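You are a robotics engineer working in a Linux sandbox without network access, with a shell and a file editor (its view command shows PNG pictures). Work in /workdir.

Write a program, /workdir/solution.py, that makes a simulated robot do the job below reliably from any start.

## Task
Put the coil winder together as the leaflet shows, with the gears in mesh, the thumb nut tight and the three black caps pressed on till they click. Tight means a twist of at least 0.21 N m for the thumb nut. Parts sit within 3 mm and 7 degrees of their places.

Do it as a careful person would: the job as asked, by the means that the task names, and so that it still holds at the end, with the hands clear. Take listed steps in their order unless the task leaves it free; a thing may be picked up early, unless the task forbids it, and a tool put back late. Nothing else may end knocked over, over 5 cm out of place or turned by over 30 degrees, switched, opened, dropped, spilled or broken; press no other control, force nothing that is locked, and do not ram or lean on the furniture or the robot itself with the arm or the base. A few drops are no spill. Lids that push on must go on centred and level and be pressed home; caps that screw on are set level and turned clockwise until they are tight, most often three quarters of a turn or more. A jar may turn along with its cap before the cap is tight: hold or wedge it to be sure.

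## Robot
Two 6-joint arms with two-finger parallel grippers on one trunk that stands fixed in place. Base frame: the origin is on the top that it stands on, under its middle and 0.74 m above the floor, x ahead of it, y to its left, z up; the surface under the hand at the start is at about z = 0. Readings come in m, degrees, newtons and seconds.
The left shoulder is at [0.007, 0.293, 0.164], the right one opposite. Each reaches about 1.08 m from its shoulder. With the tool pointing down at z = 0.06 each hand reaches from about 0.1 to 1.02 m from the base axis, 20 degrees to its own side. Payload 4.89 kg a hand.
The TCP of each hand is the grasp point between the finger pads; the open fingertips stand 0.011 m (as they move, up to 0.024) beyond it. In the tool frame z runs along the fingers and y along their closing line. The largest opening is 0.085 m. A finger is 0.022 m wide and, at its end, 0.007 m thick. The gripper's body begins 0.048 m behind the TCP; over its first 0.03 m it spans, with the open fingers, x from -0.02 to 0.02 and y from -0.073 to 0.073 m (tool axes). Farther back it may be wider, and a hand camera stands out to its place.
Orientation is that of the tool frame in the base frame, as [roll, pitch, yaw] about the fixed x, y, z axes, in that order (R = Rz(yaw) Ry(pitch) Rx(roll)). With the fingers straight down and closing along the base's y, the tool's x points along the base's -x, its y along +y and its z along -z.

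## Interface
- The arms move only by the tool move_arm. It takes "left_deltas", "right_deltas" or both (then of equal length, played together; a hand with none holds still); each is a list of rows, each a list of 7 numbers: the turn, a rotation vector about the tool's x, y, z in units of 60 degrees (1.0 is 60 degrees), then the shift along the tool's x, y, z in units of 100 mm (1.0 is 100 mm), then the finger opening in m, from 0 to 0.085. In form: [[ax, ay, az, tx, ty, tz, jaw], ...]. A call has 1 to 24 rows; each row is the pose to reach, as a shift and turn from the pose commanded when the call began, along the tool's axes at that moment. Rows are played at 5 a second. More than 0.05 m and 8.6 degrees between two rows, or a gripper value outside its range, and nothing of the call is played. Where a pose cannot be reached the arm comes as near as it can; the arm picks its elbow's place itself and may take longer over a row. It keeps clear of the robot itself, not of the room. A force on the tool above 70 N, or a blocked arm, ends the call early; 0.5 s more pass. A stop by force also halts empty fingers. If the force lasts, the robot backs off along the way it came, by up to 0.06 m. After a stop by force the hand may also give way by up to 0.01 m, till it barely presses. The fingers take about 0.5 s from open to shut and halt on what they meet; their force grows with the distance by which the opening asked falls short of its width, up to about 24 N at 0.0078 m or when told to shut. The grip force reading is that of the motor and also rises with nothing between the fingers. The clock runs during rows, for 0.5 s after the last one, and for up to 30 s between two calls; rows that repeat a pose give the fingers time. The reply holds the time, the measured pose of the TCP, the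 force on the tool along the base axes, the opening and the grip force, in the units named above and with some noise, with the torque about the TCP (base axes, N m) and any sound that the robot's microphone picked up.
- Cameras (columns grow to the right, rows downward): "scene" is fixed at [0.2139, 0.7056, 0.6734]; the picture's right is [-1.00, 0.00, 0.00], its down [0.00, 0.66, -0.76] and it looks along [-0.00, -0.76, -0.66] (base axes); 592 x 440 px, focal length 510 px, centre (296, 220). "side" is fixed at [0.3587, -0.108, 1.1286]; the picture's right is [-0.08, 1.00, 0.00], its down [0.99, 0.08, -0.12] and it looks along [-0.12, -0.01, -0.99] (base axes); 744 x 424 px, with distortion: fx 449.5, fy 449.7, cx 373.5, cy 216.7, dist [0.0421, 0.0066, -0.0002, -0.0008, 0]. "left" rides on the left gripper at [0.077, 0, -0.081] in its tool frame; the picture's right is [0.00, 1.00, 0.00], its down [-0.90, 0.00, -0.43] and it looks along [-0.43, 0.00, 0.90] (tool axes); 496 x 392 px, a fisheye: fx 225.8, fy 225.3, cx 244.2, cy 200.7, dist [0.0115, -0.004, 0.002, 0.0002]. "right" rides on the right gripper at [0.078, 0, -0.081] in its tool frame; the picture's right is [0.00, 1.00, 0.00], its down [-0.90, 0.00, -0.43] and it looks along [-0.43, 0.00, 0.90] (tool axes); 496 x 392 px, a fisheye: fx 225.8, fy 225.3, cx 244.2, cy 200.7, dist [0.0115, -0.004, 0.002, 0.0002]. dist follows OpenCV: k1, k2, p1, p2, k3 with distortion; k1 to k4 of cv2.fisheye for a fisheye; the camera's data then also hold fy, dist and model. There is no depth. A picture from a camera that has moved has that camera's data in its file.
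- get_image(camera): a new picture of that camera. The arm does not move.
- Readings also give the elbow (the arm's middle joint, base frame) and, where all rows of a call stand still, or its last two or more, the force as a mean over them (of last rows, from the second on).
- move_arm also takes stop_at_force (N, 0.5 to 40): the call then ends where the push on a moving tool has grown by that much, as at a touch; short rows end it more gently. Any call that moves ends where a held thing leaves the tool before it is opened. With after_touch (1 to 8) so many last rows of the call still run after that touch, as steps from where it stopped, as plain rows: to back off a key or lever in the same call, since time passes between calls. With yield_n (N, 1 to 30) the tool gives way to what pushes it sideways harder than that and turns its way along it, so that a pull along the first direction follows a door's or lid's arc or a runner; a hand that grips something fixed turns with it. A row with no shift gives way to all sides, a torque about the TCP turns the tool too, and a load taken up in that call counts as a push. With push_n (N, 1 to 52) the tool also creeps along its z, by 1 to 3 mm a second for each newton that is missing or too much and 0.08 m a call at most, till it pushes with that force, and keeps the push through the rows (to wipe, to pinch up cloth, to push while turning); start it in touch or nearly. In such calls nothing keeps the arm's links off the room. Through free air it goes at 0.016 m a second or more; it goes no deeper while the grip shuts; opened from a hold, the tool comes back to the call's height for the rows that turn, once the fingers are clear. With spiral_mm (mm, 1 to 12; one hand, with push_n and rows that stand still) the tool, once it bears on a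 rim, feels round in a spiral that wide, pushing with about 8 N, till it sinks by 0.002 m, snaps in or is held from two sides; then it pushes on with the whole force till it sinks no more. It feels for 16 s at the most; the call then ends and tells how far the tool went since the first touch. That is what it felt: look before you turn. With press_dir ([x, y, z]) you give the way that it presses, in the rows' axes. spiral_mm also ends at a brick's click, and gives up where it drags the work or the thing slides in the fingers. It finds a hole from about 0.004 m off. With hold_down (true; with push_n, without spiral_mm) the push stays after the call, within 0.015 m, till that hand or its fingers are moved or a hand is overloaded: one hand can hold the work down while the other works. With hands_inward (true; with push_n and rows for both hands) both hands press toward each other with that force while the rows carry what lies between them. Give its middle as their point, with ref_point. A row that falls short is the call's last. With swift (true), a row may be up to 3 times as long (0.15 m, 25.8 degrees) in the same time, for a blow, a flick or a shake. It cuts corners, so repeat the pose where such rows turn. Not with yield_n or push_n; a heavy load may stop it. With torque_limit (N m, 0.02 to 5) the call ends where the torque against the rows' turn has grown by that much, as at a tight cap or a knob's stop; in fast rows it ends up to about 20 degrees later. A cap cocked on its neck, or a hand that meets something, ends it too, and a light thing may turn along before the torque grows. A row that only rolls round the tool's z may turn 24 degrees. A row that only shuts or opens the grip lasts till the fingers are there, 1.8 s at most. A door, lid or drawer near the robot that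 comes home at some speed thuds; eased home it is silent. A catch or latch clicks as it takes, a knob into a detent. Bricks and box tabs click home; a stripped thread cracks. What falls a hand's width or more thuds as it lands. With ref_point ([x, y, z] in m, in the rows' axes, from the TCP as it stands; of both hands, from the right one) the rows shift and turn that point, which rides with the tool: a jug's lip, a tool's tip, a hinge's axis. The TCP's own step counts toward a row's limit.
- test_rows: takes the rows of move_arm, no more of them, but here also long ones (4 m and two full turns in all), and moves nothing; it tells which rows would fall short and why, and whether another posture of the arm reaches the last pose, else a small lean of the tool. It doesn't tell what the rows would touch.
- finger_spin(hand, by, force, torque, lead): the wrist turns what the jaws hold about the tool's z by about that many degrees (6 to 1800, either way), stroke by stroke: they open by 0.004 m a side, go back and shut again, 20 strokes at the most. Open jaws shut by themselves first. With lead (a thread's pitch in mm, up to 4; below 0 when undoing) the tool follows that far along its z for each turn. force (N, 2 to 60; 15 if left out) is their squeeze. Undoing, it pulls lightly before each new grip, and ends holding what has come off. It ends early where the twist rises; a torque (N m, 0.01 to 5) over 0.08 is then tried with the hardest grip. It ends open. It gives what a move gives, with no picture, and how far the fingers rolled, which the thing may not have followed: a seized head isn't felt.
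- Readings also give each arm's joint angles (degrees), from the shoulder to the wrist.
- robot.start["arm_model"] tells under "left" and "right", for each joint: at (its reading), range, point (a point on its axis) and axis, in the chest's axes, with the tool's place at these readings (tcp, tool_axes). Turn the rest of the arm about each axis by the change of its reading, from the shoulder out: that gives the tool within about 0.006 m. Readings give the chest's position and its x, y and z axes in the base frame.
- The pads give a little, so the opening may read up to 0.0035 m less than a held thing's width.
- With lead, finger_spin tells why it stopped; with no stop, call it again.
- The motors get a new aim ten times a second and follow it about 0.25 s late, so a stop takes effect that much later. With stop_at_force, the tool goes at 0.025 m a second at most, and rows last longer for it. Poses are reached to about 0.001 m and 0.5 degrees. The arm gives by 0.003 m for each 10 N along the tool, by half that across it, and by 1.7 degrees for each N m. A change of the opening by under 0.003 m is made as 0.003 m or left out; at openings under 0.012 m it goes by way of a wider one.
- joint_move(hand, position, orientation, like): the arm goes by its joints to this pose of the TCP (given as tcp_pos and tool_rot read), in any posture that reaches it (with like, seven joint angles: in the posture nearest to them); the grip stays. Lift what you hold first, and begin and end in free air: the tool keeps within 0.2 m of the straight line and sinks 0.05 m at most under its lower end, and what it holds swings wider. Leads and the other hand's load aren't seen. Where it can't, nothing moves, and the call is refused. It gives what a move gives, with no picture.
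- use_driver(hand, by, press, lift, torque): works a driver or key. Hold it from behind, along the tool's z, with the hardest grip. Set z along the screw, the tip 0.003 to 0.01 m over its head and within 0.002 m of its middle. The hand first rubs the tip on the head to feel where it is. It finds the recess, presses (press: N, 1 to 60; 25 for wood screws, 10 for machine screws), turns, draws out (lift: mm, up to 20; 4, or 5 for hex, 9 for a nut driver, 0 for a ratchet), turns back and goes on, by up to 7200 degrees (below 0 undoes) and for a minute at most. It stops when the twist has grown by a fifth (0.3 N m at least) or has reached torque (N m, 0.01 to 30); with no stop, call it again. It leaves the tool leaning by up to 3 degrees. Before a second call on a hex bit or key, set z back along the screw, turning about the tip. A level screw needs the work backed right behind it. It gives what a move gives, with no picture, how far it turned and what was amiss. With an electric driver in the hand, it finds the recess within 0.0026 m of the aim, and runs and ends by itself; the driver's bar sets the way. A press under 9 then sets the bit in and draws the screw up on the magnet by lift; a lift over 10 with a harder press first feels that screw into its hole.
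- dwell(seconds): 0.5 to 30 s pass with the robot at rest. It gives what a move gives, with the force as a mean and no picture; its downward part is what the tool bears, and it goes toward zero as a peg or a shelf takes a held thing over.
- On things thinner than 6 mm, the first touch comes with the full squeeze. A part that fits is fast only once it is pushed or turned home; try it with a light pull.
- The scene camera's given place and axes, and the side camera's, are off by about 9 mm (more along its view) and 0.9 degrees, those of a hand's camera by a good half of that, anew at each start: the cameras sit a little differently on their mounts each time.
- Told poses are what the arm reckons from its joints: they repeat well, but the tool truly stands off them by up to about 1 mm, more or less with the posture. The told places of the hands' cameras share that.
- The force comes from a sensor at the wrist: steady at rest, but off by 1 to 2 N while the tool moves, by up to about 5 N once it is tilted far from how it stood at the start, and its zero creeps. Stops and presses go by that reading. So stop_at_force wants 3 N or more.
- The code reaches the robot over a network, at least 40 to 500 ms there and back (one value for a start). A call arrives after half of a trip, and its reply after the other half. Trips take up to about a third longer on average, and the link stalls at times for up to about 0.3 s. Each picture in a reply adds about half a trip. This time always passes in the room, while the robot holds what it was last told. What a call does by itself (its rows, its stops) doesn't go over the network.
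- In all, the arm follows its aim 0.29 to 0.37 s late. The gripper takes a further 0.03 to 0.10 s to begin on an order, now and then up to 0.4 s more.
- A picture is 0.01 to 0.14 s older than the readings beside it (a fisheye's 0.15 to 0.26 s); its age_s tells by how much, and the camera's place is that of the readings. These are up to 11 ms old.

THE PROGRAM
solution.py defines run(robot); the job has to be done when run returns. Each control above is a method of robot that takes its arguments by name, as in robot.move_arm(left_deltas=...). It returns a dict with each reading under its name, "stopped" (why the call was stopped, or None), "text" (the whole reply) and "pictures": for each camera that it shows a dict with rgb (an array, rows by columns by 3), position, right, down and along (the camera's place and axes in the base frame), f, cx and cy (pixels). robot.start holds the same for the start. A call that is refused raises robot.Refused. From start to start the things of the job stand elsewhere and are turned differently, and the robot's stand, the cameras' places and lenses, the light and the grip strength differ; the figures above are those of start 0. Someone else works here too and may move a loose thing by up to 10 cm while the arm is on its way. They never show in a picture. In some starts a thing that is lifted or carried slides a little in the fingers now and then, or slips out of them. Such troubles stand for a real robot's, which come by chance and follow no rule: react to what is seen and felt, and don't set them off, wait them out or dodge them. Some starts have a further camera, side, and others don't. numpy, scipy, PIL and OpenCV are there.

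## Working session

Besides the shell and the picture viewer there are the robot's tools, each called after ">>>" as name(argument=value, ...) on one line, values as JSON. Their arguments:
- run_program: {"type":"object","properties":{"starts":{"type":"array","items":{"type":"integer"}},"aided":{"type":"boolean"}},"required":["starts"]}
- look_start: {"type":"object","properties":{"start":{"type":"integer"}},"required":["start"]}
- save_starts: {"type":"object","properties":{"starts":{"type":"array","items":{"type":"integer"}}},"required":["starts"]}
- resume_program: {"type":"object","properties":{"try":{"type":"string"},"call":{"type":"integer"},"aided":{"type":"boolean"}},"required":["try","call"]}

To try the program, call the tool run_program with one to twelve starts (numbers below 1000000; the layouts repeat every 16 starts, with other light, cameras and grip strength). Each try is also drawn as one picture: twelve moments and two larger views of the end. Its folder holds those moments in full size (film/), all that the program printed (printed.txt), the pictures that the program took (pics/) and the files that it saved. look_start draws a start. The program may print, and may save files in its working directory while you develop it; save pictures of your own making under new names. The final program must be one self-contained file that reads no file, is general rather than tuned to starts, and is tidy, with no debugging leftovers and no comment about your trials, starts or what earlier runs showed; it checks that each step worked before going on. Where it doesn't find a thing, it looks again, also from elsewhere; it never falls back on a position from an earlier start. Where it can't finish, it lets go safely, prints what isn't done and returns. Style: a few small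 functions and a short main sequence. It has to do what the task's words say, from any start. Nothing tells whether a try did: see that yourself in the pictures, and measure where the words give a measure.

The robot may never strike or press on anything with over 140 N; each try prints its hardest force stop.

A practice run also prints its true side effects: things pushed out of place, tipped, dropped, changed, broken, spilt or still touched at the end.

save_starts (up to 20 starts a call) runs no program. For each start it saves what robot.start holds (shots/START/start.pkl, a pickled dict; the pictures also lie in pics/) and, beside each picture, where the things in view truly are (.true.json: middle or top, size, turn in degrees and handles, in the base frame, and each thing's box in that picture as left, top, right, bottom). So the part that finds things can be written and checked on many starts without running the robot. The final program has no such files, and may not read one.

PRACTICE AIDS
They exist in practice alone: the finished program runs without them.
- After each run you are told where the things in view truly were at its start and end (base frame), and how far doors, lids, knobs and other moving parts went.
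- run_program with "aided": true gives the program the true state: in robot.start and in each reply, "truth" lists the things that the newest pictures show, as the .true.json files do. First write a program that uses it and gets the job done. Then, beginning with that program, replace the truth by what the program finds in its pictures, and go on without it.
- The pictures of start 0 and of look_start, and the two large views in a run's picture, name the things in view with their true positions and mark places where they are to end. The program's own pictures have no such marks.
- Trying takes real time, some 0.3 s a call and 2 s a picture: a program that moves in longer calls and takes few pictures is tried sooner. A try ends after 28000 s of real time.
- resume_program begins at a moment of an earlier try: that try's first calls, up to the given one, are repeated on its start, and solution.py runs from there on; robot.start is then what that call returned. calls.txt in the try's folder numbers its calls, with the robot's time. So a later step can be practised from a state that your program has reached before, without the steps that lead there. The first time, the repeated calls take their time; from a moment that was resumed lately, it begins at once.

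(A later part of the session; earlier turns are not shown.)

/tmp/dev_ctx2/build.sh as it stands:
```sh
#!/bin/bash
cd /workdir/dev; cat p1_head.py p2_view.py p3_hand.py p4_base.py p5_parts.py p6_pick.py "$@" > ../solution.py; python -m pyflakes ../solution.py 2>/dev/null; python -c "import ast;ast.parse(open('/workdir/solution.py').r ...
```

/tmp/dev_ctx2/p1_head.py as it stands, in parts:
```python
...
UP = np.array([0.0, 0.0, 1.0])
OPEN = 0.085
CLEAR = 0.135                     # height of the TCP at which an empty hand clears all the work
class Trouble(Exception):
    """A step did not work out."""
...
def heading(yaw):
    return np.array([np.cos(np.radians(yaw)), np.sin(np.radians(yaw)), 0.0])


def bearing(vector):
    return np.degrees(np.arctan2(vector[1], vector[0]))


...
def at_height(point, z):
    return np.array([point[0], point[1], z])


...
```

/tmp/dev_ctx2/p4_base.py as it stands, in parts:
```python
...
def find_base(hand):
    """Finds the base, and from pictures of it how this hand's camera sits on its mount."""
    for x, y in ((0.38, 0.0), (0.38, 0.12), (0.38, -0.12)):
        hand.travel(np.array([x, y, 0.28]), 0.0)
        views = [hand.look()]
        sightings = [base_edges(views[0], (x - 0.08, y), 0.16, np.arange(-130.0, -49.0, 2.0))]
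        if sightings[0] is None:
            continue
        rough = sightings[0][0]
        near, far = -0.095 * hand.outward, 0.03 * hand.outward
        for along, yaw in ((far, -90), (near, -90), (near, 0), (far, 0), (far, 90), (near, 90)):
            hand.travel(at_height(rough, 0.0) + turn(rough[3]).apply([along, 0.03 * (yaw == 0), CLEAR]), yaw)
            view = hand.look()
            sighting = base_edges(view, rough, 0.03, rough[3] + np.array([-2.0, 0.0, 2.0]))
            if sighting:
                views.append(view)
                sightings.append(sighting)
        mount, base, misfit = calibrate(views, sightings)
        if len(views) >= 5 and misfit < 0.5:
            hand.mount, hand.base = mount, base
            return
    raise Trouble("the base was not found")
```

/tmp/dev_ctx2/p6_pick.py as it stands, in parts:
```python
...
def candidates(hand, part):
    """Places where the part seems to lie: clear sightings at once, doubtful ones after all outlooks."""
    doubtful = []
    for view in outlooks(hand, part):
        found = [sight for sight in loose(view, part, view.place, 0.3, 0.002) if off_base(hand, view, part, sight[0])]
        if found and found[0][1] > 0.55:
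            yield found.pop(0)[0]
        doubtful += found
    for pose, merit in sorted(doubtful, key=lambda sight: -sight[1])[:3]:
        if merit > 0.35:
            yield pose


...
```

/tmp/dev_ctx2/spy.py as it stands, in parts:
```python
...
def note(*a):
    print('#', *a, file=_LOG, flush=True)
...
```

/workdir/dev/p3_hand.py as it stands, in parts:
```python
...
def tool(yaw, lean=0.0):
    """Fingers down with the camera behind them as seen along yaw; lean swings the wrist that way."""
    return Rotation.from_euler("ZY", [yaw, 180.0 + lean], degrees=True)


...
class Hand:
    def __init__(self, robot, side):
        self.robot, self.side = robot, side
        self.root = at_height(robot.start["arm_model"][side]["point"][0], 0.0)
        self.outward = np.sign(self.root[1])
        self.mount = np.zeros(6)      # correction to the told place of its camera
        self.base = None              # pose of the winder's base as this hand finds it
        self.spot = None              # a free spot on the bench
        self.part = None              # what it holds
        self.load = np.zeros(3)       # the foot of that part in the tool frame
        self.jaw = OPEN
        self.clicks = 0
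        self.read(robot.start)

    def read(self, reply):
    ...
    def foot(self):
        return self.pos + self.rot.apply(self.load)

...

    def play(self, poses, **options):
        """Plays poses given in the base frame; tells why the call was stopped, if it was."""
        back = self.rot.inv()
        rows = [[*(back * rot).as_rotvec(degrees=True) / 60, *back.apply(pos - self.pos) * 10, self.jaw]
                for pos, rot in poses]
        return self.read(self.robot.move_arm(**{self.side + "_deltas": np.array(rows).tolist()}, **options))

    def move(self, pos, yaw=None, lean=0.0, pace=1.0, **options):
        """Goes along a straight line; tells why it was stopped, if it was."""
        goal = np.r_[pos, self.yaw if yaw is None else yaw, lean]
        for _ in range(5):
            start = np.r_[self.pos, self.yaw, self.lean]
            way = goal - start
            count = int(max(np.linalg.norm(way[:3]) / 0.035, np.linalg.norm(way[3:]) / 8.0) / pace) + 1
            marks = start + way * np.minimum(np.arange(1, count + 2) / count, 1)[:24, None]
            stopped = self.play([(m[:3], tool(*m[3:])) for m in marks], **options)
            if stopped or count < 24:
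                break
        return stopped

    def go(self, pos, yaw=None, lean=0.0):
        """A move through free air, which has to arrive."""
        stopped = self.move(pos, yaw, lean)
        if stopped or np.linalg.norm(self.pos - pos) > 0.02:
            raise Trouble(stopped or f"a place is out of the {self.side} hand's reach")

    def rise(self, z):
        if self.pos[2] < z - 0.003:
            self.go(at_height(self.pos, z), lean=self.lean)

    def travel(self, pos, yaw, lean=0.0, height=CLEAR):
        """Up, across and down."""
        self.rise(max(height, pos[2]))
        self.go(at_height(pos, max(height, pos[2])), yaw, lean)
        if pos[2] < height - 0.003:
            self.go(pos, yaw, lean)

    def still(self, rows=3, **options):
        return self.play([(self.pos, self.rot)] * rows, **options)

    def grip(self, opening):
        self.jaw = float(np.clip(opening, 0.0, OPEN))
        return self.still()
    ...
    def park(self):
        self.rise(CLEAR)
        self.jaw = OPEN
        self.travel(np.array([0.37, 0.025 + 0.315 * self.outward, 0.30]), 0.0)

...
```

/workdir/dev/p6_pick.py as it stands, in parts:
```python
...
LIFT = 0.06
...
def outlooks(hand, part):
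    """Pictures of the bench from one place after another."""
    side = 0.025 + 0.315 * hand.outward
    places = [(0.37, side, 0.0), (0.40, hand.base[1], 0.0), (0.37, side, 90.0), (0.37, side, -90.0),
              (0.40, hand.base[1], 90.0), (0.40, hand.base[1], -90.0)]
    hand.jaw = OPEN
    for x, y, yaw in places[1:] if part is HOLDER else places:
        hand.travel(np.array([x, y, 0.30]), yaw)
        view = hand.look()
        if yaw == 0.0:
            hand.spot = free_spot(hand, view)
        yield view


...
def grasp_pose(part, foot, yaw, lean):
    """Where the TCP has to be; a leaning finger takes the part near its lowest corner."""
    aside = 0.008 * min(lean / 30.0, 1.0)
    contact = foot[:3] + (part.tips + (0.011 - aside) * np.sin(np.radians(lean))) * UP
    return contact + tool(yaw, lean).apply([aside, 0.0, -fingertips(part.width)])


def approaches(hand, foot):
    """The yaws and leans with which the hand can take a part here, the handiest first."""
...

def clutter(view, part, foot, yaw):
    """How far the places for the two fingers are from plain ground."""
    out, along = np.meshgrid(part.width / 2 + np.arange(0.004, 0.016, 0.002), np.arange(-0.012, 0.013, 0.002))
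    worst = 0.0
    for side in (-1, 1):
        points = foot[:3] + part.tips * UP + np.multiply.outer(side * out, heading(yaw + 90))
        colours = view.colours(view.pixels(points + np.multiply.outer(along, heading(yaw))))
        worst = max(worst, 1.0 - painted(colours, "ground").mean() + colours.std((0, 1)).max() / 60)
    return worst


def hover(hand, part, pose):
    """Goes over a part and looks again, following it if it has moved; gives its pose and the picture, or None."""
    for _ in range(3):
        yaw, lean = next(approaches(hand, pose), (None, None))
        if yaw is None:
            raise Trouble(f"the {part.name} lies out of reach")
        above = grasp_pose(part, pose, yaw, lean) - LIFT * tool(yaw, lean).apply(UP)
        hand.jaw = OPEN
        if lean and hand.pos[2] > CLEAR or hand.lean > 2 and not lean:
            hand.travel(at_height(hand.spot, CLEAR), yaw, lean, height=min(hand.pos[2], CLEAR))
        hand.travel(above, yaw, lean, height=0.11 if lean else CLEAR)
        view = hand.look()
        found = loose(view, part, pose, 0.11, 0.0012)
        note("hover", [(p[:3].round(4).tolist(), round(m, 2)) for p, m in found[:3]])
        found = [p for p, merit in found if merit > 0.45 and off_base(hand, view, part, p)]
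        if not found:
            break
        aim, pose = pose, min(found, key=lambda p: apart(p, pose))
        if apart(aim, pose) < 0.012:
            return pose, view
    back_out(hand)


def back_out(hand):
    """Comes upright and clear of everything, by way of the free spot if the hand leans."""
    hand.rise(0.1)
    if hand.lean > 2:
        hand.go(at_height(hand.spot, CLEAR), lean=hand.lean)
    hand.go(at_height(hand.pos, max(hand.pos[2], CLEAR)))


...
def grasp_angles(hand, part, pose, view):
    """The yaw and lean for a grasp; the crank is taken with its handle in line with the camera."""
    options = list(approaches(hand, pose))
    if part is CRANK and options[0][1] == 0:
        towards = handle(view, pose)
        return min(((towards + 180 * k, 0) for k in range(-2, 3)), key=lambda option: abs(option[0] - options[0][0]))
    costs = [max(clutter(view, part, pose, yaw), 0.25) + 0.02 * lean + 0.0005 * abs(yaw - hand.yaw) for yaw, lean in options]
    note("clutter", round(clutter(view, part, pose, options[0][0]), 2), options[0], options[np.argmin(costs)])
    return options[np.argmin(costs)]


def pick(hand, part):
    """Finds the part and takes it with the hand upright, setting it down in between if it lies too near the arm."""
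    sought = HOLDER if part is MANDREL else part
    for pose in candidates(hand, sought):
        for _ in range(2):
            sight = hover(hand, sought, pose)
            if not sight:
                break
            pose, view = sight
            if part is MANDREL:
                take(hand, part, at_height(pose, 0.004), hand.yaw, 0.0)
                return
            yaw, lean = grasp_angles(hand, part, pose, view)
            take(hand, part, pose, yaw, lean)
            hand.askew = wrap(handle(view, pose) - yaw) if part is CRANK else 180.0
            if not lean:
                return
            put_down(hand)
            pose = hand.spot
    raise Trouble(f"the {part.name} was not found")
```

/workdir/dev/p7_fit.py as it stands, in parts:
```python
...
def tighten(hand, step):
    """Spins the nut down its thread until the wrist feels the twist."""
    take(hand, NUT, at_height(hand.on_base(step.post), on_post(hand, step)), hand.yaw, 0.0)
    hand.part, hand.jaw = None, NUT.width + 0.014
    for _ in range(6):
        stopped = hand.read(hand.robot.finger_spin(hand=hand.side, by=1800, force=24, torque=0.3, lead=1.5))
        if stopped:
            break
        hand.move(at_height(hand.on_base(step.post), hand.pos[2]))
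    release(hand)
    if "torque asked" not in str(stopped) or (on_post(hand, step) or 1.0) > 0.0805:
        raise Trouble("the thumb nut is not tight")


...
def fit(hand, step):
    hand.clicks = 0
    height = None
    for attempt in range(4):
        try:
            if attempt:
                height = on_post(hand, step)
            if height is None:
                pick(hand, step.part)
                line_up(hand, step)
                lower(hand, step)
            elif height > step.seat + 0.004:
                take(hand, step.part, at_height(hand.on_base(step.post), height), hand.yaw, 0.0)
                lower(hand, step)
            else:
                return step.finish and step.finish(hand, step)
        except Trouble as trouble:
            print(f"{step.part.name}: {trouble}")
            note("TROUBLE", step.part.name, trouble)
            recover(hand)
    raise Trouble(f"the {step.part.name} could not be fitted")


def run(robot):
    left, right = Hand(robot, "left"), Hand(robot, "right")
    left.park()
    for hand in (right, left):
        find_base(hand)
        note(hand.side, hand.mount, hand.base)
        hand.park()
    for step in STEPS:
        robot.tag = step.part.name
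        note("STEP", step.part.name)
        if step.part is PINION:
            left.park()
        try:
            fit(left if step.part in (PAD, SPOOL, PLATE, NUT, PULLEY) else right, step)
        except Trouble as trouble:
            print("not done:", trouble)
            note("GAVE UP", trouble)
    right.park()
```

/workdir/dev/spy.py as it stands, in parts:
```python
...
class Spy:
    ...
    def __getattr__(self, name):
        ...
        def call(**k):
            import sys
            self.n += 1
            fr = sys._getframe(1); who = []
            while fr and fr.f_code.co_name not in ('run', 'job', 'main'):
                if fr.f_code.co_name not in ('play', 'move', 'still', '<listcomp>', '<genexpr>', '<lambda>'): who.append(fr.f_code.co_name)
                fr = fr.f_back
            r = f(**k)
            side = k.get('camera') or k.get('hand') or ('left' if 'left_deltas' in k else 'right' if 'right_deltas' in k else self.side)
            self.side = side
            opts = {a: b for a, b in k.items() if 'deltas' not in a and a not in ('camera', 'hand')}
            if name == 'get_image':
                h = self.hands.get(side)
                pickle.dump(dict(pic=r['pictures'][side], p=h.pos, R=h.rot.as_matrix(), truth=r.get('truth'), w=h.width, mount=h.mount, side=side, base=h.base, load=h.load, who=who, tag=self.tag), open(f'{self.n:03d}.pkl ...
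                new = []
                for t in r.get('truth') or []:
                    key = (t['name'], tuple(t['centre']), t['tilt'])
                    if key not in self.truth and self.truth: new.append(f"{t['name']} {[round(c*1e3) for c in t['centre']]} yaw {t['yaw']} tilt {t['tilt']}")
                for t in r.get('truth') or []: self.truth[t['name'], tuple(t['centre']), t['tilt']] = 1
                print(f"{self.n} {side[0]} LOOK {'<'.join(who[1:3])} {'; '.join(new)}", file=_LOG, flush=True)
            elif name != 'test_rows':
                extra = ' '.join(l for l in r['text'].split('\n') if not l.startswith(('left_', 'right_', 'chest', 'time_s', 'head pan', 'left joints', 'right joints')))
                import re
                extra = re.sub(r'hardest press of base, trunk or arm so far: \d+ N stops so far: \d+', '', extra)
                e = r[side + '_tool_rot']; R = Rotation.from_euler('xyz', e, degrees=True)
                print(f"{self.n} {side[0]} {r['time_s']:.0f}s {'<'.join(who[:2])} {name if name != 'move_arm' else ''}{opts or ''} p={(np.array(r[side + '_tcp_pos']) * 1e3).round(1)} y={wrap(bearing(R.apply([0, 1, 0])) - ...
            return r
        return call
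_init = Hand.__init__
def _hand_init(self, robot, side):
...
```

```bash
cd /workdir/dev; python - <<'E'
s=open('p3_hand.py').read()
old=s[s.index("    def play("):s.index("    def move(")]
new='''    def rows(self, poses):
        """Poses given in the base frame, as the robot takes them."""
        back = self.rot.inv()
        rows = [[*(back * rot).as_rotvec(degrees=True) / 60, *back.apply(pos - self.pos) * 10, self.jaw]
                for pos, rot in poses]
        return {self.side + "_deltas": np.array(rows).tolist()}

    def play(self, poses, **options):
        return self.read(self.robot.move_arm(**self.rows(poses), **options))

'''
s=s.replace(old,new)
old=s[s.index("    def travel("):s.index("    def still(")]
new='''    def travel(self, pos, yaw, lean=0.0, height=CLEAR):
        """Goes to the given height, across, and up or down to pos."""
        height = max(height, min(pos[2], self.pos[2]))
        if abs(self.pos[2] - height) > 0.003:
            self.go(at_height(self.pos, height), lean=self.lean)
        if lean > self.lean + 5:
            self.go(self.pos, yaw, lean)
        self.go(at_height(pos, height), yaw, lean)
        if abs(pos[2] - height) > 0.003:
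            self.go(pos, yaw, lean)

'''
s=s.replace(old,new)
s=s.replace('''        self.rise(CLEAR)
        self.jaw = OPEN
''','''        self.jaw = OPEN
''')
s+='''
    def may_go(self, marks):
        """Asks the robot whether the hand would get through these positions, yaws and leans."""
        path = np.array([np.r_[self.pos, self.yaw, self.lean], *marks])
        steps = np.concatenate([np.linspace(a, b, 4)[1:] for a, b in zip(path, path[1:])])
        return "fall short" not in self.robot.test_rows(**self.rows([(m[:3], tool(*m[3:])) for m in steps]))["text"]
'''
open('p3_hand.py','w').write(s)

s=open('p6_pick.py').read()
s=s.replace('''        yaw, lean = next(approaches(hand, pose), (None, None))
        if yaw is None:
            raise Trouble(f"the {part.name} lies out of reach")
        above = grasp_pose(part, pose, yaw, lean) - LIFT * tool(yaw, lean).apply(UP)
        hand.jaw = OPEN
        if lean and hand.pos[2] > CLEAR or hand.lean > 2 and not lean:
            hand.travel(at_height(hand.spot, CLEAR), yaw, lean, height=min(hand.pos[2], CLEAR))
''','''        hand.jaw = OPEN
        yaw, lean = first_free(hand, part, pose, approaches(hand, pose))
        above = grasp_pose(part, pose, yaw, lean) - LIFT * tool(yaw, lean).apply(UP)
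''')
s=s.replace('''def clutter(''','''def first_free(hand, part, foot, options):
    """The first of these yaws and leans with which the arm stays clear of the robot."""
    for yaw, lean in options:
        grasp = grasp_pose(part, foot, yaw, lean)
        above = grasp - LIFT * tool(yaw, lean).apply(UP)
        if hand.may_go([[*pos, yaw, lean] for pos in (above, grasp, grasp + LIFT * UP)]):
            return yaw, lean
        note("not free", round(yaw), lean)
    raise Trouble(f"the {part.name} lies out of reach")


def clutter(''')
s=s.replace('''    """Comes upright and clear of everything, by way of the free spot if the hand leans."""
    hand.rise(0.1)
    if hand.lean > 2:
        hand.go(at_height(hand.spot, CLEAR), lean=hand.lean)
    hand.go(at_height(hand.pos, max(hand.pos[2], CLEAR)))''','''    """Comes upright and clear of everything, away from the arm's foot."""
    hand.rise(0.1)
    if hand.lean > 2:
        hand.go(np.array([0.37, 0.025 + 0.315 * hand.outward, CLEAR]), lean=hand.lean)
    hand.go(at_height(hand.pos, max(hand.pos[2], CLEAR)))''')
old=s[s.index("    costs = [max(clutter"):s.index("def pick(")]
s=s.replace(old,'''    options.sort(key=lambda option: max(clutter(view, part, pose, option[0]), 0.45) + 0.02 * option[1]
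                 + 0.001 * abs(option[0] - hand.yaw))
    return first_free(hand, part, pose, options)


''')
open('p6_pick.py','w').write(s)
s=open('p4_base.py').read()
s=s.replace("np.array([x, y, 0.28])","np.array([x, y, 0.30])")
open('p4_base.py','w').write(s)
s=open('p7_fit.py').read()
s=s.replace("merit > 0.35","merit > 0.22").replace("height > step.seat + 0.004","height > step.seat + 0.0075").replace("    left.park()\n    for hand in (right","    left.park()\n    right.park()\n    for hand in (right")
s=s.replace("range(4):\n        try","range(6):\n        try")
open('p7_fit.py','w').write(s)
s=open('spy.py').read()
s=s.replace("_init = Hand.__init__",'''def _elbow(h, pos, rot):
    back = -rot.apply(UP); wrist = pos + 0.242 * back - h.root; reach = np.hypot(*wrist[:2])
    ahead = heading(bearing(wrist) + h.outward * np.degrees(np.arcsin(min(1, 0.134 / reach))))
    tilt = np.arctan2(back @ ahead, back[2])
    out, up = wrist @ ahead - 0.1 * np.cos(tilt), wrist[2] - 0.164 + 0.1 * np.sin(tilt)
    span = np.hypot(out, up)
    return h.outward * 0.425 * np.cos(np.arctan2(up, out) + np.arccos(min((0.425 ** 2 + span ** 2 - 0.392 ** 2) / (0.85 * span), 1.0))) * ahead[1]
_play = Hand.play
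def _hand_play(self, poses, **o):
    e = max(_elbow(self, *p) for p in poses)
    if e > 0.062 and self.side == 'right': note('ELBOW', round(e, 3), self.robot.n + 1)
    return _play(self, poses, **o)
Hand.play = _hand_play
_init = Hand.__init__''').replace("'play', 'move', 'still',","'play', '_hand_play', 'move', 'go', 'still',")
open('spy.py','w').write(s)
E
./build.sh p7_fit.py spy.py
```

```text
(no output)
```

>>> run_program(starts=[10,2,3,5,6,7,8,9,11,17,33,26], aided=true)

```text
start 10: the program ran to its end; ended at 976 s after 516 calls; force stops 0; side effects: none; picture: runs/013_start10/film.png
truly, at the start (base frame, m): brake pad middle [0.204, 0.423, 0.008], turned -76.0 degrees; brake pad middle [0.372, 0.373, 0.008], turned -76.0 degrees; wire spool middle [0.346, 0.455, 0.024], turned -76.0 degrees; pressure plate middle [0.299, 0.355, 0.008], turned -76.0 degrees; guide pulley middle [0.227, 0.336, 0.011], turned -76.0 degrees; chuck pinion middle [0.139, -0.184, 0.022], turned -93.0 degrees; idler gear middle [0.138, -0.274, 0.014], turned -93.0 degrees; crank gear middle [0.274, -0.272, 0.023], turned -93.0 degrees; winding mandrel middle [0.38, -0.08, 0.032], turned -96.0 degrees; thumb nut middle [0.272, 0.441, 0.012], turned -76.0 degrees; push cap middle [0.209, -0.183, 0.011], turned -93.0 degrees; push cap middle [0.201, -0.238, 0.011], turned -93.0 degrees; push cap middle [0.274, -0.187, 0.011], turned -93.0 degrees; large unit middle [0.352, 0.935, 0.047], turned -30.0 degrees; leaflet middle [0.579, 0.048, 0.133], turned -93.0 degrees; large unit middle [0.352, 0.987, 0.047], turned -50.0 degrees
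truly, at the end (base frame, m): brake pad middle [0.277, 0.178, 0.065], turned 31.0 degrees; brake pad middle [0.277, 0.178, 0.018], turned 20.0 degrees; wire spool middle [0.277, 0.178, 0.041], turned 9.0 degrees; pressure plate middle [0.277, 0.178, 0.073], turned 45.0 degrees; guide pulley middle [0.255, 0.116, 0.042], turned 57.0 degrees; chuck pinion middle [0.277, 0.064, 0.034], turned -89.0 degrees; idler gear middle [0.277, 0.034, 0.026], turned -42.0 degrees; crank gear middle [0.277, -0.011, 0.035], turned -87.0 degrees; winding mandrel middle [0.277, 0.064, 0.065], turned -53.0 degrees; thumb nut middle [0.277, 0.178, 0.085], turned -150.0 degrees; push cap middle [0.277, -0.011, 0.044], turned -66.0 degrees; push cap middle [0.277, 0.033, 0.044], turned -25.0 degrees; push cap middle [0.255, 0.116, 0.057], turned -68.0 degrees; spool parts tray middle [0.288, 0.398, 0.008], turned -76.0 degrees; gear tray middle [0.211, -0.238, 0.008], turned -93.0 degrees; mandrel holder middle [0.38, -0.08, 0.009], turned -96.0 degrees

start 2: the program ran to its end; ended at 827 s after 436 calls; force stops 1, the hardest at 70 N; side effects: none; picture: runs/013_start2/film.png
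truly, at the start (base frame, m): brake pad middle [0.248, 0.35, 0.008], turned -91.0 degrees; brake pad middle [0.396, 0.256, 0.008], turned -91.0 degrees; wire spool middle [0.393, 0.341, 0.024], turned -91.0 degrees; pressure plate middle [0.321, 0.258, 0.008], turned -91.0 degrees; guide pulley middle [0.246, 0.26, 0.011], turned -91.0 degrees; chuck pinion middle [0.241, -0.242, 0.022], turned -92.0 degrees; idler gear middle [0.244, -0.332, 0.014], turned -92.0 degrees; crank gear middle [0.379, -0.326, 0.023], turned -92.0 degrees; winding mandrel middle [0.433, -0.121, 0.032], turned -92.0 degrees; thumb nut middle [0.318, 0.348, 0.012], turned -91.0 degrees; push cap middle [0.312, -0.239, 0.011], turned -92.0 degrees; push cap middle [0.305, -0.294, 0.011], turned -92.0 degrees; push cap middle [0.377, -0.241, 0.011], turned -92.0 degrees; leaflet middle [0.618, -0.077, 0.133], turned -89.0 degrees; small carton middle [0.657, 0.41, 0.045], turned -84.0 degrees; mandrel holder middle [0.433, -0.121, 0.009], turned -92.0 degrees
truly, at the end (base frame, m): brake pad middle [0.277, 0.078, 0.018], turned 34.0 degrees; brake pad middle [0.277, 0.078, 0.065], turned 24.0 degrees; wire spool middle [0.277, 0.078, 0.042], turned 14.0 degrees; pressure plate middle [0.276, 0.078, 0.073], turned 30.0 degrees; guide pulley middle [0.255, 0.016, 0.042], turned 56.0 degrees; chuck pinion middle [0.277, -0.036, 0.034], turned -112.0 degrees; idler gear middle [0.277, -0.066, 0.026], turned 50.0 degrees; crank gear middle [0.277, -0.111, 0.035], turned -94.0 degrees; winding mandrel middle [0.277, -0.036, 0.065], turned -41.0 degrees; thumb nut middle [0.277, 0.078, 0.085], turned -138.0 degrees; push cap middle [0.255, 0.016, 0.057], turned -37.0 degrees; push cap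 middle [0.277, -0.066, 0.044], turned -23.0 degrees; push cap middle [0.277, -0.111, 0.044], turned -23.0 degrees; gear tray middle [0.315, -0.294, 0.008], turned -92.0 degrees; spool parts tray middle [0.322, 0.303, 0.008], turned -91.0 degrees; mandrel holder middle [0.433, -0.121, 0.009], turned -92.0 degrees

start 3: the program ran to its end; ended at 902 s after 460 calls; force stops 0; side effects: none; picture: runs/013_start3/film.png
truly, at the start (base frame, m): brake pad middle [0.234, 0.424, 0.008], turned -99.0 degrees; brake pad middle [0.368, 0.311, 0.008], turned -99.0 degrees; wire spool middle [0.376, 0.396, 0.024], turned -99.0 degrees; pressure plate middle [0.294, 0.323, 0.008], turned -99.0 degrees; guide pulley middle [0.22, 0.335, 0.011], turned -99.0 degrees; chuck pinion middle [0.25, -0.289, 0.022], turned -68.0 degrees; idler gear middle [0.288, -0.37, 0.014], turned -68.0 degrees; crank gear middle [0.41, -0.311, 0.023], turned -68.0 degrees; winding mandrel middle [0.478, 0.023, 0.032], turned -130.0 degrees; thumb nut middle [0.303, 0.413, 0.012], turned -99.0 degrees; push cap middle [0.313, -0.258, 0.011], turned -68.0 degrees; push cap middle [0.329, -0.311, 0.011], turned -68.0 degrees; push cap middle [0.373, -0.234, 0.011], turned -68.0 degrees; leaflet middle [0.644, 0.05, 0.133], turned -89.0 degrees; mandrel holder middle [0.477, 0.023, 0.009], turned -130.0 degrees; spool parts tray middle [0.301, 0.368, 0.008], turned -99.0 degrees
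truly, at the end (base frame, m): brake pad middle [0.327, 0.129, 0.018], turned -6.0 degrees; brake pad middle [0.327, 0.128, 0.066], turned 15.0 degrees; wire spool middle [0.327, 0.128, 0.042], turned -5.0 degrees; pressure plate middle [0.327, 0.128, 0.073], turned 20.0 degrees; guide pulley middle [0.305, 0.066, 0.042], turned 25.0 degrees; chuck pinion middle [0.327, 0.014, 0.034], turned -33.0 degrees; idler gear middle [0.327, -0.016, 0.026], turned 40.0 degrees; crank gear middle [0.327, -0.061, 0.035], turned -88.0 degrees; winding mandrel middle [0.327, 0.015, 0.065], turned -86.0 degrees; thumb nut middle [0.327, 0.128, 0.085], turned -133.0 degrees; push cap middle [0.327, -0.017, 0.044], turned -23.0 degrees; push cap middle [0.305, 0.066, 0.057], turned 0.0 degrees; push cap middle [0.327, -0.061, 0.044], turned -21.0 degrees; gear tray middle [0.338, -0.307, 0.008], turned -68.0 degrees; spool parts tray middle [0.301, 0.368, 0.008], turned -99.0 degrees; small carton middle [0.707, 0.46, 0.045], turned -84.0 degrees

start 5: the program ran to its end; ended at 826 s after 425 calls; force stops 1, the hardest at 70 N; side effects: none; picture: runs/013_start5/film.png
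truly, at the start (base frame, m): brake pad middle [0.222, 0.274, 0.008], turned -63.0 degrees; brake pad middle [0.397, 0.26, 0.008], turned -63.0 degrees; wire spool middle [0.354, 0.334, 0.024], turned -63.0 degrees; pressure plate middle [0.33, 0.227, 0.008], turned -63.0 degrees; guide pulley middle [0.263, 0.193, 0.011], turned -63.0 degrees; chuck pinion middle [0.409, -0.308, 0.022], turned -91.0 degrees; idler gear middle [0.412, -0.398, 0.014], turned -91.0 degrees; crank gear middle [0.547, -0.391, 0.023], turned -91.0 degrees; winding mandrel middle [0.441, -0.166, 0.032], turned -56.0 degrees; thumb nut middle [0.285, 0.305, 0.012], turned -63.0 degrees; push cap middle [0.479, -0.305, 0.011], turned -91.0 degrees; push cap middle [0.473, -0.36, 0.011], turned -91.0 degrees; push cap middle [0.544, -0.306, 0.011], turned -91.0 degrees; mandrel holder middle [0.441, -0.166, 0.009], turned -56.0 degrees; gear tray middle [0.483, -0.36, 0.008], turned -91.0 degrees; leaflet middle [0.642, 0.003, 0.133], turned -84.0 degrees
truly, at the end (base frame, m): brake pad middle [0.327, 0.028, 0.065], turned 78.0 degrees; brake pad middle [0.327, 0.028, 0.018], turned 50.0 degrees; wire spool middle [0.327, 0.028, 0.042], turned 45.0 degrees; pressure plate middle [0.327, 0.028, 0.073], turned 62.0 degrees; guide pulley middle [0.305, -0.034, 0.042], turned 85.0 degrees; chuck pinion middle [0.327, -0.086, 0.034], turned -21.0 degrees; idler gear middle [0.327, -0.117, 0.026], turned 17.0 degrees; crank gear middle [0.327, -0.161, 0.035], turned -90.0 degrees; winding mandrel middle [0.327, -0.086, 0.065], turned 0.0 degrees; thumb nut middle [0.327, 0.028, 0.085], turned -103.0 degrees; push cap middle [0.305, -0.034, 0.057], turned -22.0 degrees; push cap middle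 [0.327, -0.117, 0.044], turned -24.0 degrees; push cap middle [0.327, -0.161, 0.044], turned -22.0 degrees; spool parts tray middle [0.31, 0.267, 0.008], turned -63.0 degrees; mandrel holder middle [0.441, -0.166, 0.009], turned -56.0 degrees; gear tray middle [0.483, -0.36, 0.008], turned -91.0 degrees

start 6: the program ran to its end; ended at 829 s after 433 calls; force stops 1, the hardest at 70 N; side effects: none; picture: runs/013_start6/film.png
truly, at the start (base frame, m): brake pad middle [0.211, 0.346, 0.008], turned -80.0 degrees; brake pad middle [0.374, 0.283, 0.008], turned -80.0 degrees; wire spool middle [0.354, 0.366, 0.024], turned -80.0 degrees; pressure plate middle [0.3, 0.27, 0.008], turned -80.0 degrees; guide pulley middle [0.226, 0.258, 0.011], turned -80.0 degrees; chuck pinion middle [0.262, -0.255, 0.022], turned -88.0 degrees; idler gear middle [0.271, -0.345, 0.014], turned -88.0 degrees; crank gear middle [0.405, -0.33, 0.023], turned -88.0 degrees; winding mandrel middle [0.452, -0.009, 0.032], turned -110.0 degrees; thumb nut middle [0.28, 0.358, 0.012], turned -80.0 degrees; push cap middle [0.332, -0.248, 0.011], turned -88.0 degrees; push cap middle [0.329, -0.303, 0.011], turned -88.0 degrees; push cap middle [0.397, -0.245, 0.011], turned -88.0 degrees; small carton middle [0.657, 0.41, 0.045], turned -84.0 degrees; leaflet middle [0.615, 0.004, 0.133], turned -94.0 degrees; mandrel holder middle [0.451, -0.009, 0.009], turned -110.0 degrees
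truly, at the end (base frame, m): brake pad middle [0.277, 0.078, 0.018], turned 48.0 degrees; brake pad middle [0.277, 0.078, 0.065], turned 34.0 degrees; wire spool middle [0.277, 0.078, 0.041], turned 15.0 degrees; pressure plate middle [0.277, 0.078, 0.073], turned 44.0 degrees; guide pulley middle [0.255, 0.016, 0.042], turned 72.0 degrees; chuck pinion middle [0.277, -0.036, 0.034], turned -32.0 degrees; idler gear middle [0.277, -0.066, 0.026], turned -18.0 degrees; crank gear middle [0.277, -0.111, 0.035], turned -89.0 degrees; winding mandrel middle [0.277, -0.036, 0.065], turned -68.0 degrees; thumb nut middle [0.277, 0.078, 0.085], turned -139.0 degrees; push cap middle [0.255, 0.016, 0.057], turned -22.0 degrees; push cap middle [0.277, -0.067, 0.044], turned -22.0 degrees; push cap middle [0.277, -0.111, 0.044], turned -23.0 degrees; gear tray middle [0.339, -0.302, 0.008], turned -88.0 degrees; spool parts tray middle [0.292, 0.315, 0.008], turned -80.0 degrees; small carton middle [0.657, 0.41, 0.045], turned -84.0 degrees

start 7: the program ran to its end; ended at 799 s after 455 calls; force stops 0; side effects: none; picture: runs/013_start7/film.png
truly, at the start (base frame, m): brake pad middle [0.257, 0.364, 0.008], turned -88.0 degrees; brake pad middle [0.411, 0.28, 0.008], turned -88.0 degrees; wire spool middle [0.402, 0.365, 0.024], turned -88.0 degrees; pressure plate middle [0.336, 0.277, 0.008], turned -88.0 degrees; guide pulley middle [0.261, 0.274, 0.011], turned -88.0 degrees; chuck pinion middle [0.226, -0.192, 0.022], turned -97.0 degrees; idler gear middle [0.219, -0.282, 0.014], turned -97.0 degrees; crank gear middle [0.355, -0.29, 0.023], turned -97.0 degrees; winding mandrel middle [0.477, -0.079, 0.032], turned -59.0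 degrees; thumb nut middle [0.327, 0.367, 0.012], turned -88.0 degrees; push cap middle [0.296, -0.196, 0.011], turned -97.0 degrees; push cap middle [0.284, -0.25, 0.011], turned -97.0 degrees; push cap middle [0.36, -0.205, 0.011], turned -97.0 degrees; leaflet middle [0.673, -0.005, 0.133], turned -91.0 degrees; mandrel holder middle [0.477, -0.079, 0.009], turned -59.0 degrees; small carton middle [0.707, 0.46, 0.045], turned -84.0 degrees
truly, at the end (base frame, m): brake pad middle [0.327, 0.128, 0.018], turned 24.0 degrees; brake pad middle [0.327, 0.128, 0.066], turned 24.0 degrees; wire spool middle [0.327, 0.128, 0.042], turned 14.0 degrees; pressure plate middle [0.327, 0.129, 0.073], turned 30.0 degrees; guide pulley middle [0.305, 0.066, 0.042], turned 46.0 degrees; chuck pinion middle [0.327, 0.014, 0.034], turned -54.0 degrees; idler gear middle [0.327, -0.016, 0.026], turned -29.0 degrees; crank gear middle [0.327, -0.061, 0.035], turned -95.0 degrees; winding mandrel middle [0.327, 0.014, 0.065], turned -9.0 degrees; thumb nut middle [0.327, 0.128, 0.085], turned -142.0 degrees; push cap middle [0.327, -0.017, 0.044], turned -52.0 degrees; push cap middle [0.305, 0.066, 0.057], turned -45.0 degrees; push cap middle [0.327, -0.061, 0.044], turned -43.0 degrees; spool parts tray middle [0.334, 0.322, 0.008], turned -88.0 degrees; gear tray middle [0.294, -0.251, 0.008], turned -97.0 degrees; mandrel holder middle [0.477, -0.079, 0.009], turned -59.0 degrees
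idler gear: the idler gear is not in the hand

start 8: the program ran to its end; ended at 904 s after 443 calls; force stops 0; side effects: none; picture: runs/013_start8/film.png
truly, at the start (base frame, m): brake pad middle [0.351, 0.354, 0.008], turned -96.0 degrees; brake pad middle [0.49, 0.248, 0.008], turned -96.0 degrees; wire spool middle [0.494, 0.333, 0.024], turned -96.0 degrees; pressure plate middle [0.415, 0.256, 0.008], turned -96.0 degrees; guide pulley middle [0.341, 0.264, 0.011], turned -96.0 degrees; chuck pinion middle [0.25, -0.22, 0.022], turned -112.0 degrees; idler gear middle [0.221, -0.305, 0.014], turned -112.0 degrees; crank gear middle [0.35, -0.347, 0.023], turned -112.0 degrees; winding mandrel middle [0.485, -0.095, 0.032], turned -70.0 degrees; thumb nut middle [0.42, 0.346, 0.012], turned -96.0 degrees; push cap middle [0.317, -0.241, 0.011], turned -112.0 degrees; push cap middle [0.292, -0.29, 0.011], turned -112.0 degrees; push cap middle [0.377, -0.266, 0.011], turned -112.0 degrees; leaflet middle [0.676, 0.03, 0.133], turned -90.0 degrees; mandrel holder middle [0.485, -0.095, 0.009], turned -70.0 degrees; spool parts tray middle [0.42, 0.301, 0.008], turned -96.0 degrees
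truly, at the end (base frame, m): brake pad middle [0.327, 0.128, 0.018], turned 7.0 degrees; brake pad middle [0.327, 0.128, 0.065], turned 15.0 degrees; wire spool middle [0.327, 0.128, 0.041], turned 5.0 degrees; pressure plate middle [0.327, 0.128, 0.073], turned 18.0 degrees; guide pulley middle [0.305, 0.066, 0.042], turned 23.0 degrees; chuck pinion middle [0.327, 0.014, 0.034], turned -81.0 degrees; idler gear middle [0.327, -0.016, 0.026], turned -2.0 degrees; crank gear middle [0.327, -0.061, 0.035], turned -90.0 degrees; winding mandrel middle [0.446, 0.015, 0.007], turned 27.0 degrees; thumb nut middle [0.327, 0.128, 0.085], turned -155.0 degrees; push cap middle [0.305, 0.066, 0.057], turned -77.0 degrees; push cap middle [0.327, -0.017, 0.044], turned -52.0 degrees; push cap middle [0.327, -0.061, 0.044], turned -69.0 degrees; spool parts tray middle [0.42, 0.301, 0.008], turned -96.0 degrees; gear tray middle [0.301, -0.294, 0.008], turned -112.0 degrees; mandrel holder middle [0.485, -0.095, 0.009], turned -70.0 degrees
mandrel: stopped in row 6 (right hand): the held thing left the tool; the commanded pose is now the measured one
mandrel: the mandrel is not in the hand
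mandrel: the mandrel is not in the hand
mandrel: the mandrel is not in the hand
mandrel: the mandrel is not in the hand
mandrel: the mandrel is not in the hand
not done: the mandrel could not be fitted

start 9: the program ran to its end; ended at 914 s after 452 calls; force stops 0; side effects: none; picture: runs/013_start9/film.png
truly, at the start (base frame, m): brake pad middle [0.246, 0.416, 0.008], turned -110.0 degrees; brake pad middle [0.355, 0.279, 0.008], turned -110.0 degrees; wire spool middle [0.38, 0.36, 0.024], turned -110.0 degrees; pressure plate middle [0.285, 0.305, 0.008], turned -110.0 degrees; guide pulley middle [0.214, 0.331, 0.011], turned -110.0 degrees; chuck pinion middle [0.3, -0.252, 0.022], turned -91.0 degrees; idler gear middle [0.303, -0.342, 0.014], turned -91.0 degrees; crank gear middle [0.438, -0.336, 0.023], turned -91.0 degrees; winding mandrel middle [0.447, 0.045, 0.032], turned -64.0 degrees; thumb nut middle [0.311, 0.391, 0.012], turned -110.0 degrees; push cap middle [0.37, -0.249, 0.011], turned -91.0 degrees; push cap middle [0.364, -0.304, 0.011], turned -91.0 degrees; push cap middle [0.435, -0.25, 0.011], turned -91.0 degrees; small carton middle [0.707, 0.46, 0.045], turned -84.0 degrees; leaflet middle [0.661, -0.067, 0.133], turned -90.0 degrees; mandrel holder middle [0.447, 0.045, 0.009], turned -64.0 degrees
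truly, at the end (base frame, m): brake pad middle [0.327, 0.128, 0.018], turned -14.0 degrees; brake pad middle [0.327, 0.128, 0.066], turned 6.0 degrees; wire spool middle [0.327, 0.128, 0.042], turned -14.0 degrees; pressure plate middle [0.327, 0.128, 0.073], turned 14.0 degrees; guide pulley middle [0.305, 0.066, 0.042], turned 17.0 degrees; chuck pinion middle [0.327, 0.014, 0.034], turned -70.0 degrees; idler gear middle [0.327, -0.017, 0.026], turned 43.0 degrees; crank gear middle [0.327, -0.061, 0.035], turned -90.0 degrees; winding mandrel middle [0.327, 0.014, 0.065], turned -24.0 degrees; thumb nut middle [0.327, 0.128, 0.085], turned -158.0 degrees; push cap middle [0.305, 0.066, 0.057], turned -24.0 degrees; push cap middle [0.327, -0.017, 0.044], turned -22.0 degrees; push cap middle [0.327, -0.061, 0.044], turned -25.0 degrees; gear tray middle [0.374, -0.304, 0.008], turned -92.0 degrees; spool parts tray middle [0.3, 0.347, 0.008], turned -110.0 degrees; mandrel holder middle [0.447, 0.045, 0.009], turned -64.0 degrees

start 11: the program ran to its end; ended at 1055 s after 503 calls; force stops 1, the hardest at 70 N; side effects: none; picture: runs/013_start11/film.png
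truly, at the start (base frame, m): brake pad middle [0.2, 0.368, 0.008], turned -76.0 degrees; brake pad middle [0.368, 0.318, 0.008], turned -76.0 degrees; wire spool middle [0.342, 0.399, 0.024], turned -76.0 degrees; pressure plate middle [0.295, 0.299, 0.008], turned -76.0 degrees; guide pulley middle [0.223, 0.281, 0.011], turned -76.0 degrees; chuck pinion middle [0.41, -0.206, 0.022], turned -112.0 degrees; idler gear middle [0.381, -0.291, 0.014], turned -112.0 degrees; crank gear middle [0.509, -0.334, 0.023], turned -112.0 degrees; winding mandrel middle [0.443, -0.015, 0.032], turned -56.0 degrees; thumb nut middle [0.268, 0.385, 0.012], turned -76.0 degrees; push cap middle [0.477, -0.228, 0.011], turned -112.0 degrees; push cap middle [0.452, -0.277, 0.011], turned -112.0 degrees; push cap middle [0.537, -0.253, 0.011], turned -112.0 degrees; small carton middle [0.707, 0.46, 0.045], turned -84.0 degrees; mandrel holder middle [0.443, -0.015, 0.009], turned -56.0 degrees; gear tray middle [0.461, -0.281, 0.008], turned -112.0 degrees
truly, at the end (base frame, m): brake pad middle [0.327, 0.128, 0.066], turned 45.0 degrees; brake pad middle [0.327, 0.128, 0.018], turned 34.0 degrees; wire spool middle [0.327, 0.128, 0.042], turned 16.0 degrees; pressure plate middle [0.327, 0.128, 0.073], turned 43.0 degrees; guide pulley middle [0.305, 0.066, 0.042], turned -176.0 degrees; chuck pinion middle [0.327, 0.014, 0.034], turned -54.0 degrees; idler gear middle [0.327, -0.017, 0.026], turned -47.0 degrees; crank gear middle [0.327, -0.061, 0.035], turned -97.0 degrees; winding mandrel middle [0.327, 0.014, 0.065], turned -13.0 degrees; thumb nut middle [0.327, 0.128, 0.085], turned -122.0 degrees; push cap middle [0.327, -0.061, 0.044], turned -53.0 degrees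; push cap middle [0.305, 0.066, 0.057], turned -40.0 degrees; push cap middle [0.327, -0.017, 0.044], turned -41.0 degrees; spool parts tray middle [0.284, 0.343, 0.008], turned -76.0 degrees; gear tray middle [0.461, -0.281, 0.008], turned -112.0 degrees; leaflet middle [0.635, 0.139, 0.133], turned -84.0 degrees
spool: stopped in row 4 (left hand): the held thing left the tool; the commanded pose is now the measured one
spool: stopped in row 4 (left hand): the held thing left the tool; the commanded pose is now the measured one
guide pulley: stopped in row 13 (left hand): the held thing left the tool; the commanded pose is now the measured one
idler gear: the idler gear is not in the hand

start 17: the program ran to its end; ended at 815 s after 433 calls; force stops 0; side effects: none; picture: runs/013_start17/film.png
truly, at the start (base frame, m): brake pad middle [0.236, 0.361, 0.008], turned -59.0 degrees; brake pad middle [0.411, 0.362, 0.008], turned -59.0 degrees; wire spool middle [0.363, 0.432, 0.024], turned -59.0 degrees; pressure plate middle [0.347, 0.323, 0.008], turned -59.0 degrees; guide pulley middle [0.283, 0.284, 0.011], turned -59.0 degrees; chuck pinion middle [0.243, -0.249, 0.022], turned -80.0 degrees; idler gear middle [0.265, -0.336, 0.014], turned -80.0 degrees; crank gear middle [0.396, -0.302, 0.023], turned -80.0 degrees; winding mandrel middle [0.47, -0.026, 0.032], turned -87.0 degrees; thumb nut middle [0.296, 0.397, 0.012], turned -59.0 degrees; push cap middle [0.311, -0.231, 0.011], turned -80.0 degrees; push cap middle [0.316, -0.286, 0.011], turned -80.0 degrees; push cap middle [0.375, -0.219, 0.011], turned -80.0 degrees; small carton middle [0.707, 0.46, 0.045], turned -84.0 degrees; leaflet middle [0.636, 0.129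, 0.133], turned -84.0 degrees; spool parts tray middle [0.324, 0.361, 0.008], turned -59.0 degrees
truly, at the end (base frame, m): brake pad middle [0.327, 0.128, 0.065], turned 56.0 degrees; brake pad middle [0.327, 0.128, 0.018], turned 43.0 degrees; wire spool middle [0.327, 0.128, 0.041], turned 31.0 degrees; pressure plate middle [0.327, 0.128, 0.073], turned 49.0 degrees; guide pulley middle [0.305, 0.066, 0.042], turned 64.0 degrees; chuck pinion middle [0.327, 0.014, 0.034], turned -58.0 degrees; idler gear middle [0.327, -0.016, 0.026], turned 62.0 degrees; crank gear middle [0.327, -0.061, 0.035], turned -93.0 degrees; winding mandrel middle [0.327, 0.014, 0.065], turned -41.0 degrees; thumb nut middle [0.327, 0.128, 0.085], turned -127.0 degrees; push cap middle [0.327, -0.017, 0.044], turned -24.0 degrees; push cap middle [0.305, 0.066, 0.057], turned -21.0 degrees; push cap middle [0.327, -0.061, 0.044], turned -22.0 degrees; gear tray middle [0.326, -0.284, 0.008], turned -80.0 degrees; spool parts tray middle [0.324, 0.361, 0.008], turned -59.0 degrees; leaflet middle [0.636, 0.129, 0.133], turned -84.0 degrees

start 33: the program ran to its end; ended at 868 s after 433 calls; force stops 0; side effects: none; picture: runs/013_start33/film.png
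truly, at the start (base frame, m): brake pad middle [0.236, 0.361, 0.008], turned -59.0 degrees; brake pad middle [0.411, 0.362, 0.008], turned -59.0 degrees; wire spool middle [0.363, 0.432, 0.024], turned -59.0 degrees; pressure plate middle [0.347, 0.323, 0.008], turned -59.0 degrees; guide pulley middle [0.283, 0.284, 0.011], turned -59.0 degrees; chuck pinion middle [0.243, -0.249, 0.022], turned -80.0 degrees; idler gear middle [0.265, -0.336, 0.014], turned -80.0 degrees; crank gear middle [0.396, -0.302, 0.023], turned -80.0 degrees; winding mandrel middle [0.47, -0.026, 0.032], turned -87.0 degrees; thumb nut middle [0.296, 0.397, 0.012], turned -59.0 degrees; push cap middle [0.311, -0.231, 0.011], turned -80.0 degrees; push cap middle [0.316, -0.286, 0.011], turned -80.0 degrees; push cap middle [0.375, -0.219, 0.011], turned -80.0 degrees; leaflet middle [0.636, 0.129, 0.133], turned -84.0 degrees; mandrel holder middle [0.47, -0.026, 0.009], turned -87.0 degrees; small carton middle [0.707, 0.46, 0.045], turned -84.0 degrees
truly, at the end (base frame, m): brake pad middle [0.327, 0.128, 0.065], turned 57.0 degrees; brake pad middle [0.327, 0.129, 0.018], turned 30.0 degrees; wire spool middle [0.327, 0.128, 0.041], turned 29.0 degrees; pressure plate middle [0.327, 0.128, 0.073], turned 48.0 degrees; guide pulley middle [0.305, 0.066, 0.042], turned 63.0 degrees; chuck pinion middle [0.327, 0.014, 0.034], turned -21.0 degrees; idler gear middle [0.327, -0.016, 0.026], turned 54.0 degrees; crank gear middle [0.327, -0.061, 0.035], turned -89.0 degrees; winding mandrel middle [0.327, 0.014, 0.065], turned -41.0 degrees; thumb nut middle [0.327, 0.128, 0.085], turned 131.0 degrees; push cap middle [0.305, 0.066, 0.057], turned -24.0 degrees; push cap middle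 [0.327, -0.017, 0.044], turned -22.0 degrees; push cap middle [0.327, -0.061, 0.044], turned -23.0 degrees; gear tray middle [0.326, -0.284, 0.008], turned -80.0 degrees; spool parts tray middle [0.324, 0.361, 0.008], turned -59.0 degrees; leaflet middle [0.636, 0.129, 0.133], turned -84.0 degrees

start 26: the program ran to its end; ended at 1118 s after 614 calls; force stops 0; side effects: none; picture: runs/013_start26/film.png
truly, at the start (base frame, m): brake pad middle [0.204, 0.423, 0.008], turned -76.0 degrees; brake pad middle [0.372, 0.374, 0.008], turned -76.0 degrees; wire spool middle [0.346, 0.455, 0.024], turned -76.0 degrees; pressure plate middle [0.299, 0.355, 0.008], turned -76.0 degrees; guide pulley middle [0.226, 0.336, 0.011], turned -76.0 degrees; chuck pinion middle [0.139, -0.184, 0.022], turned -93.0 degrees; idler gear middle [0.138, -0.274, 0.014], turned -93.0 degrees; crank gear middle [0.274, -0.272, 0.023], turned -93.0 degrees; winding mandrel middle [0.38, -0.08, 0.032], turned -96.0 degrees; thumb nut middle [0.272, 0.441, 0.012], turned -76.0 degrees; push cap middle [0.209, -0.183, 0.011], turned -93.0 degrees; push cap middle [0.201, -0.238, 0.011], turned -93.0 degrees; push cap middle [0.274, -0.187, 0.011], turned -93.0 degrees; leaflet middle [0.579, 0.048, 0.133], turned -93.0 degrees; large unit middle [0.352, 0.935, 0.047], turned -30.0 degrees; mandrel holder middle [0.38, -0.08, 0.009], turned -96.0 degrees
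truly, at the end (base frame, m): brake pad middle [0.277, 0.178, 0.065], turned 46.0 degrees; brake pad middle [0.277, 0.178, 0.018], turned 23.0 degrees; wire spool middle [0.277, 0.178, 0.041], turned 15.0 degrees; pressure plate middle [0.277, 0.178, 0.073], turned 46.0 degrees; guide pulley middle [0.199, 0.082, 0.007], turned -148.0 degrees; chuck pinion middle [0.277, 0.064, 0.034], turned -86.0 degrees; idler gear middle [0.277, 0.034, 0.026], turned -20.0 degrees; crank gear middle [0.277, -0.011, 0.035], turned -89.0 degrees; winding mandrel middle [0.277, 0.064, 0.065], turned -52.0 degrees; thumb nut middle [0.277, 0.178, 0.085], turned -157.0 degrees; push cap middle [0.255, 0.116, 0.057], turned -68.0 degrees; push cap middle [0.277, -0.011, 0.044], turned -25.0 degrees; push cap middle [0.277, 0.034, 0.044], turned -67.0 degrees; spool parts tray middle [0.288, 0.398, 0.008], turned -76.0 degrees; gear tray middle [0.211, -0.238, 0.008], turned -93.0 degrees; mandrel holder middle [0.38, -0.08, 0.009], turned -96.0 degrees
guide pulley: stopped in row 16 (left hand): the held thing left the tool; the commanded pose is now the measured one
guide pulley: the fingers met something beside the guide pulley
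guide pulley: the fingers met something beside the guide pulley
guide pulley: the fingers met something beside the guide pulley
guide pulley: the fingers met something beside the guide pulley
guide pulley: the fingers met something beside the guide pulley
not done: the guide pulley could not be fitted
```

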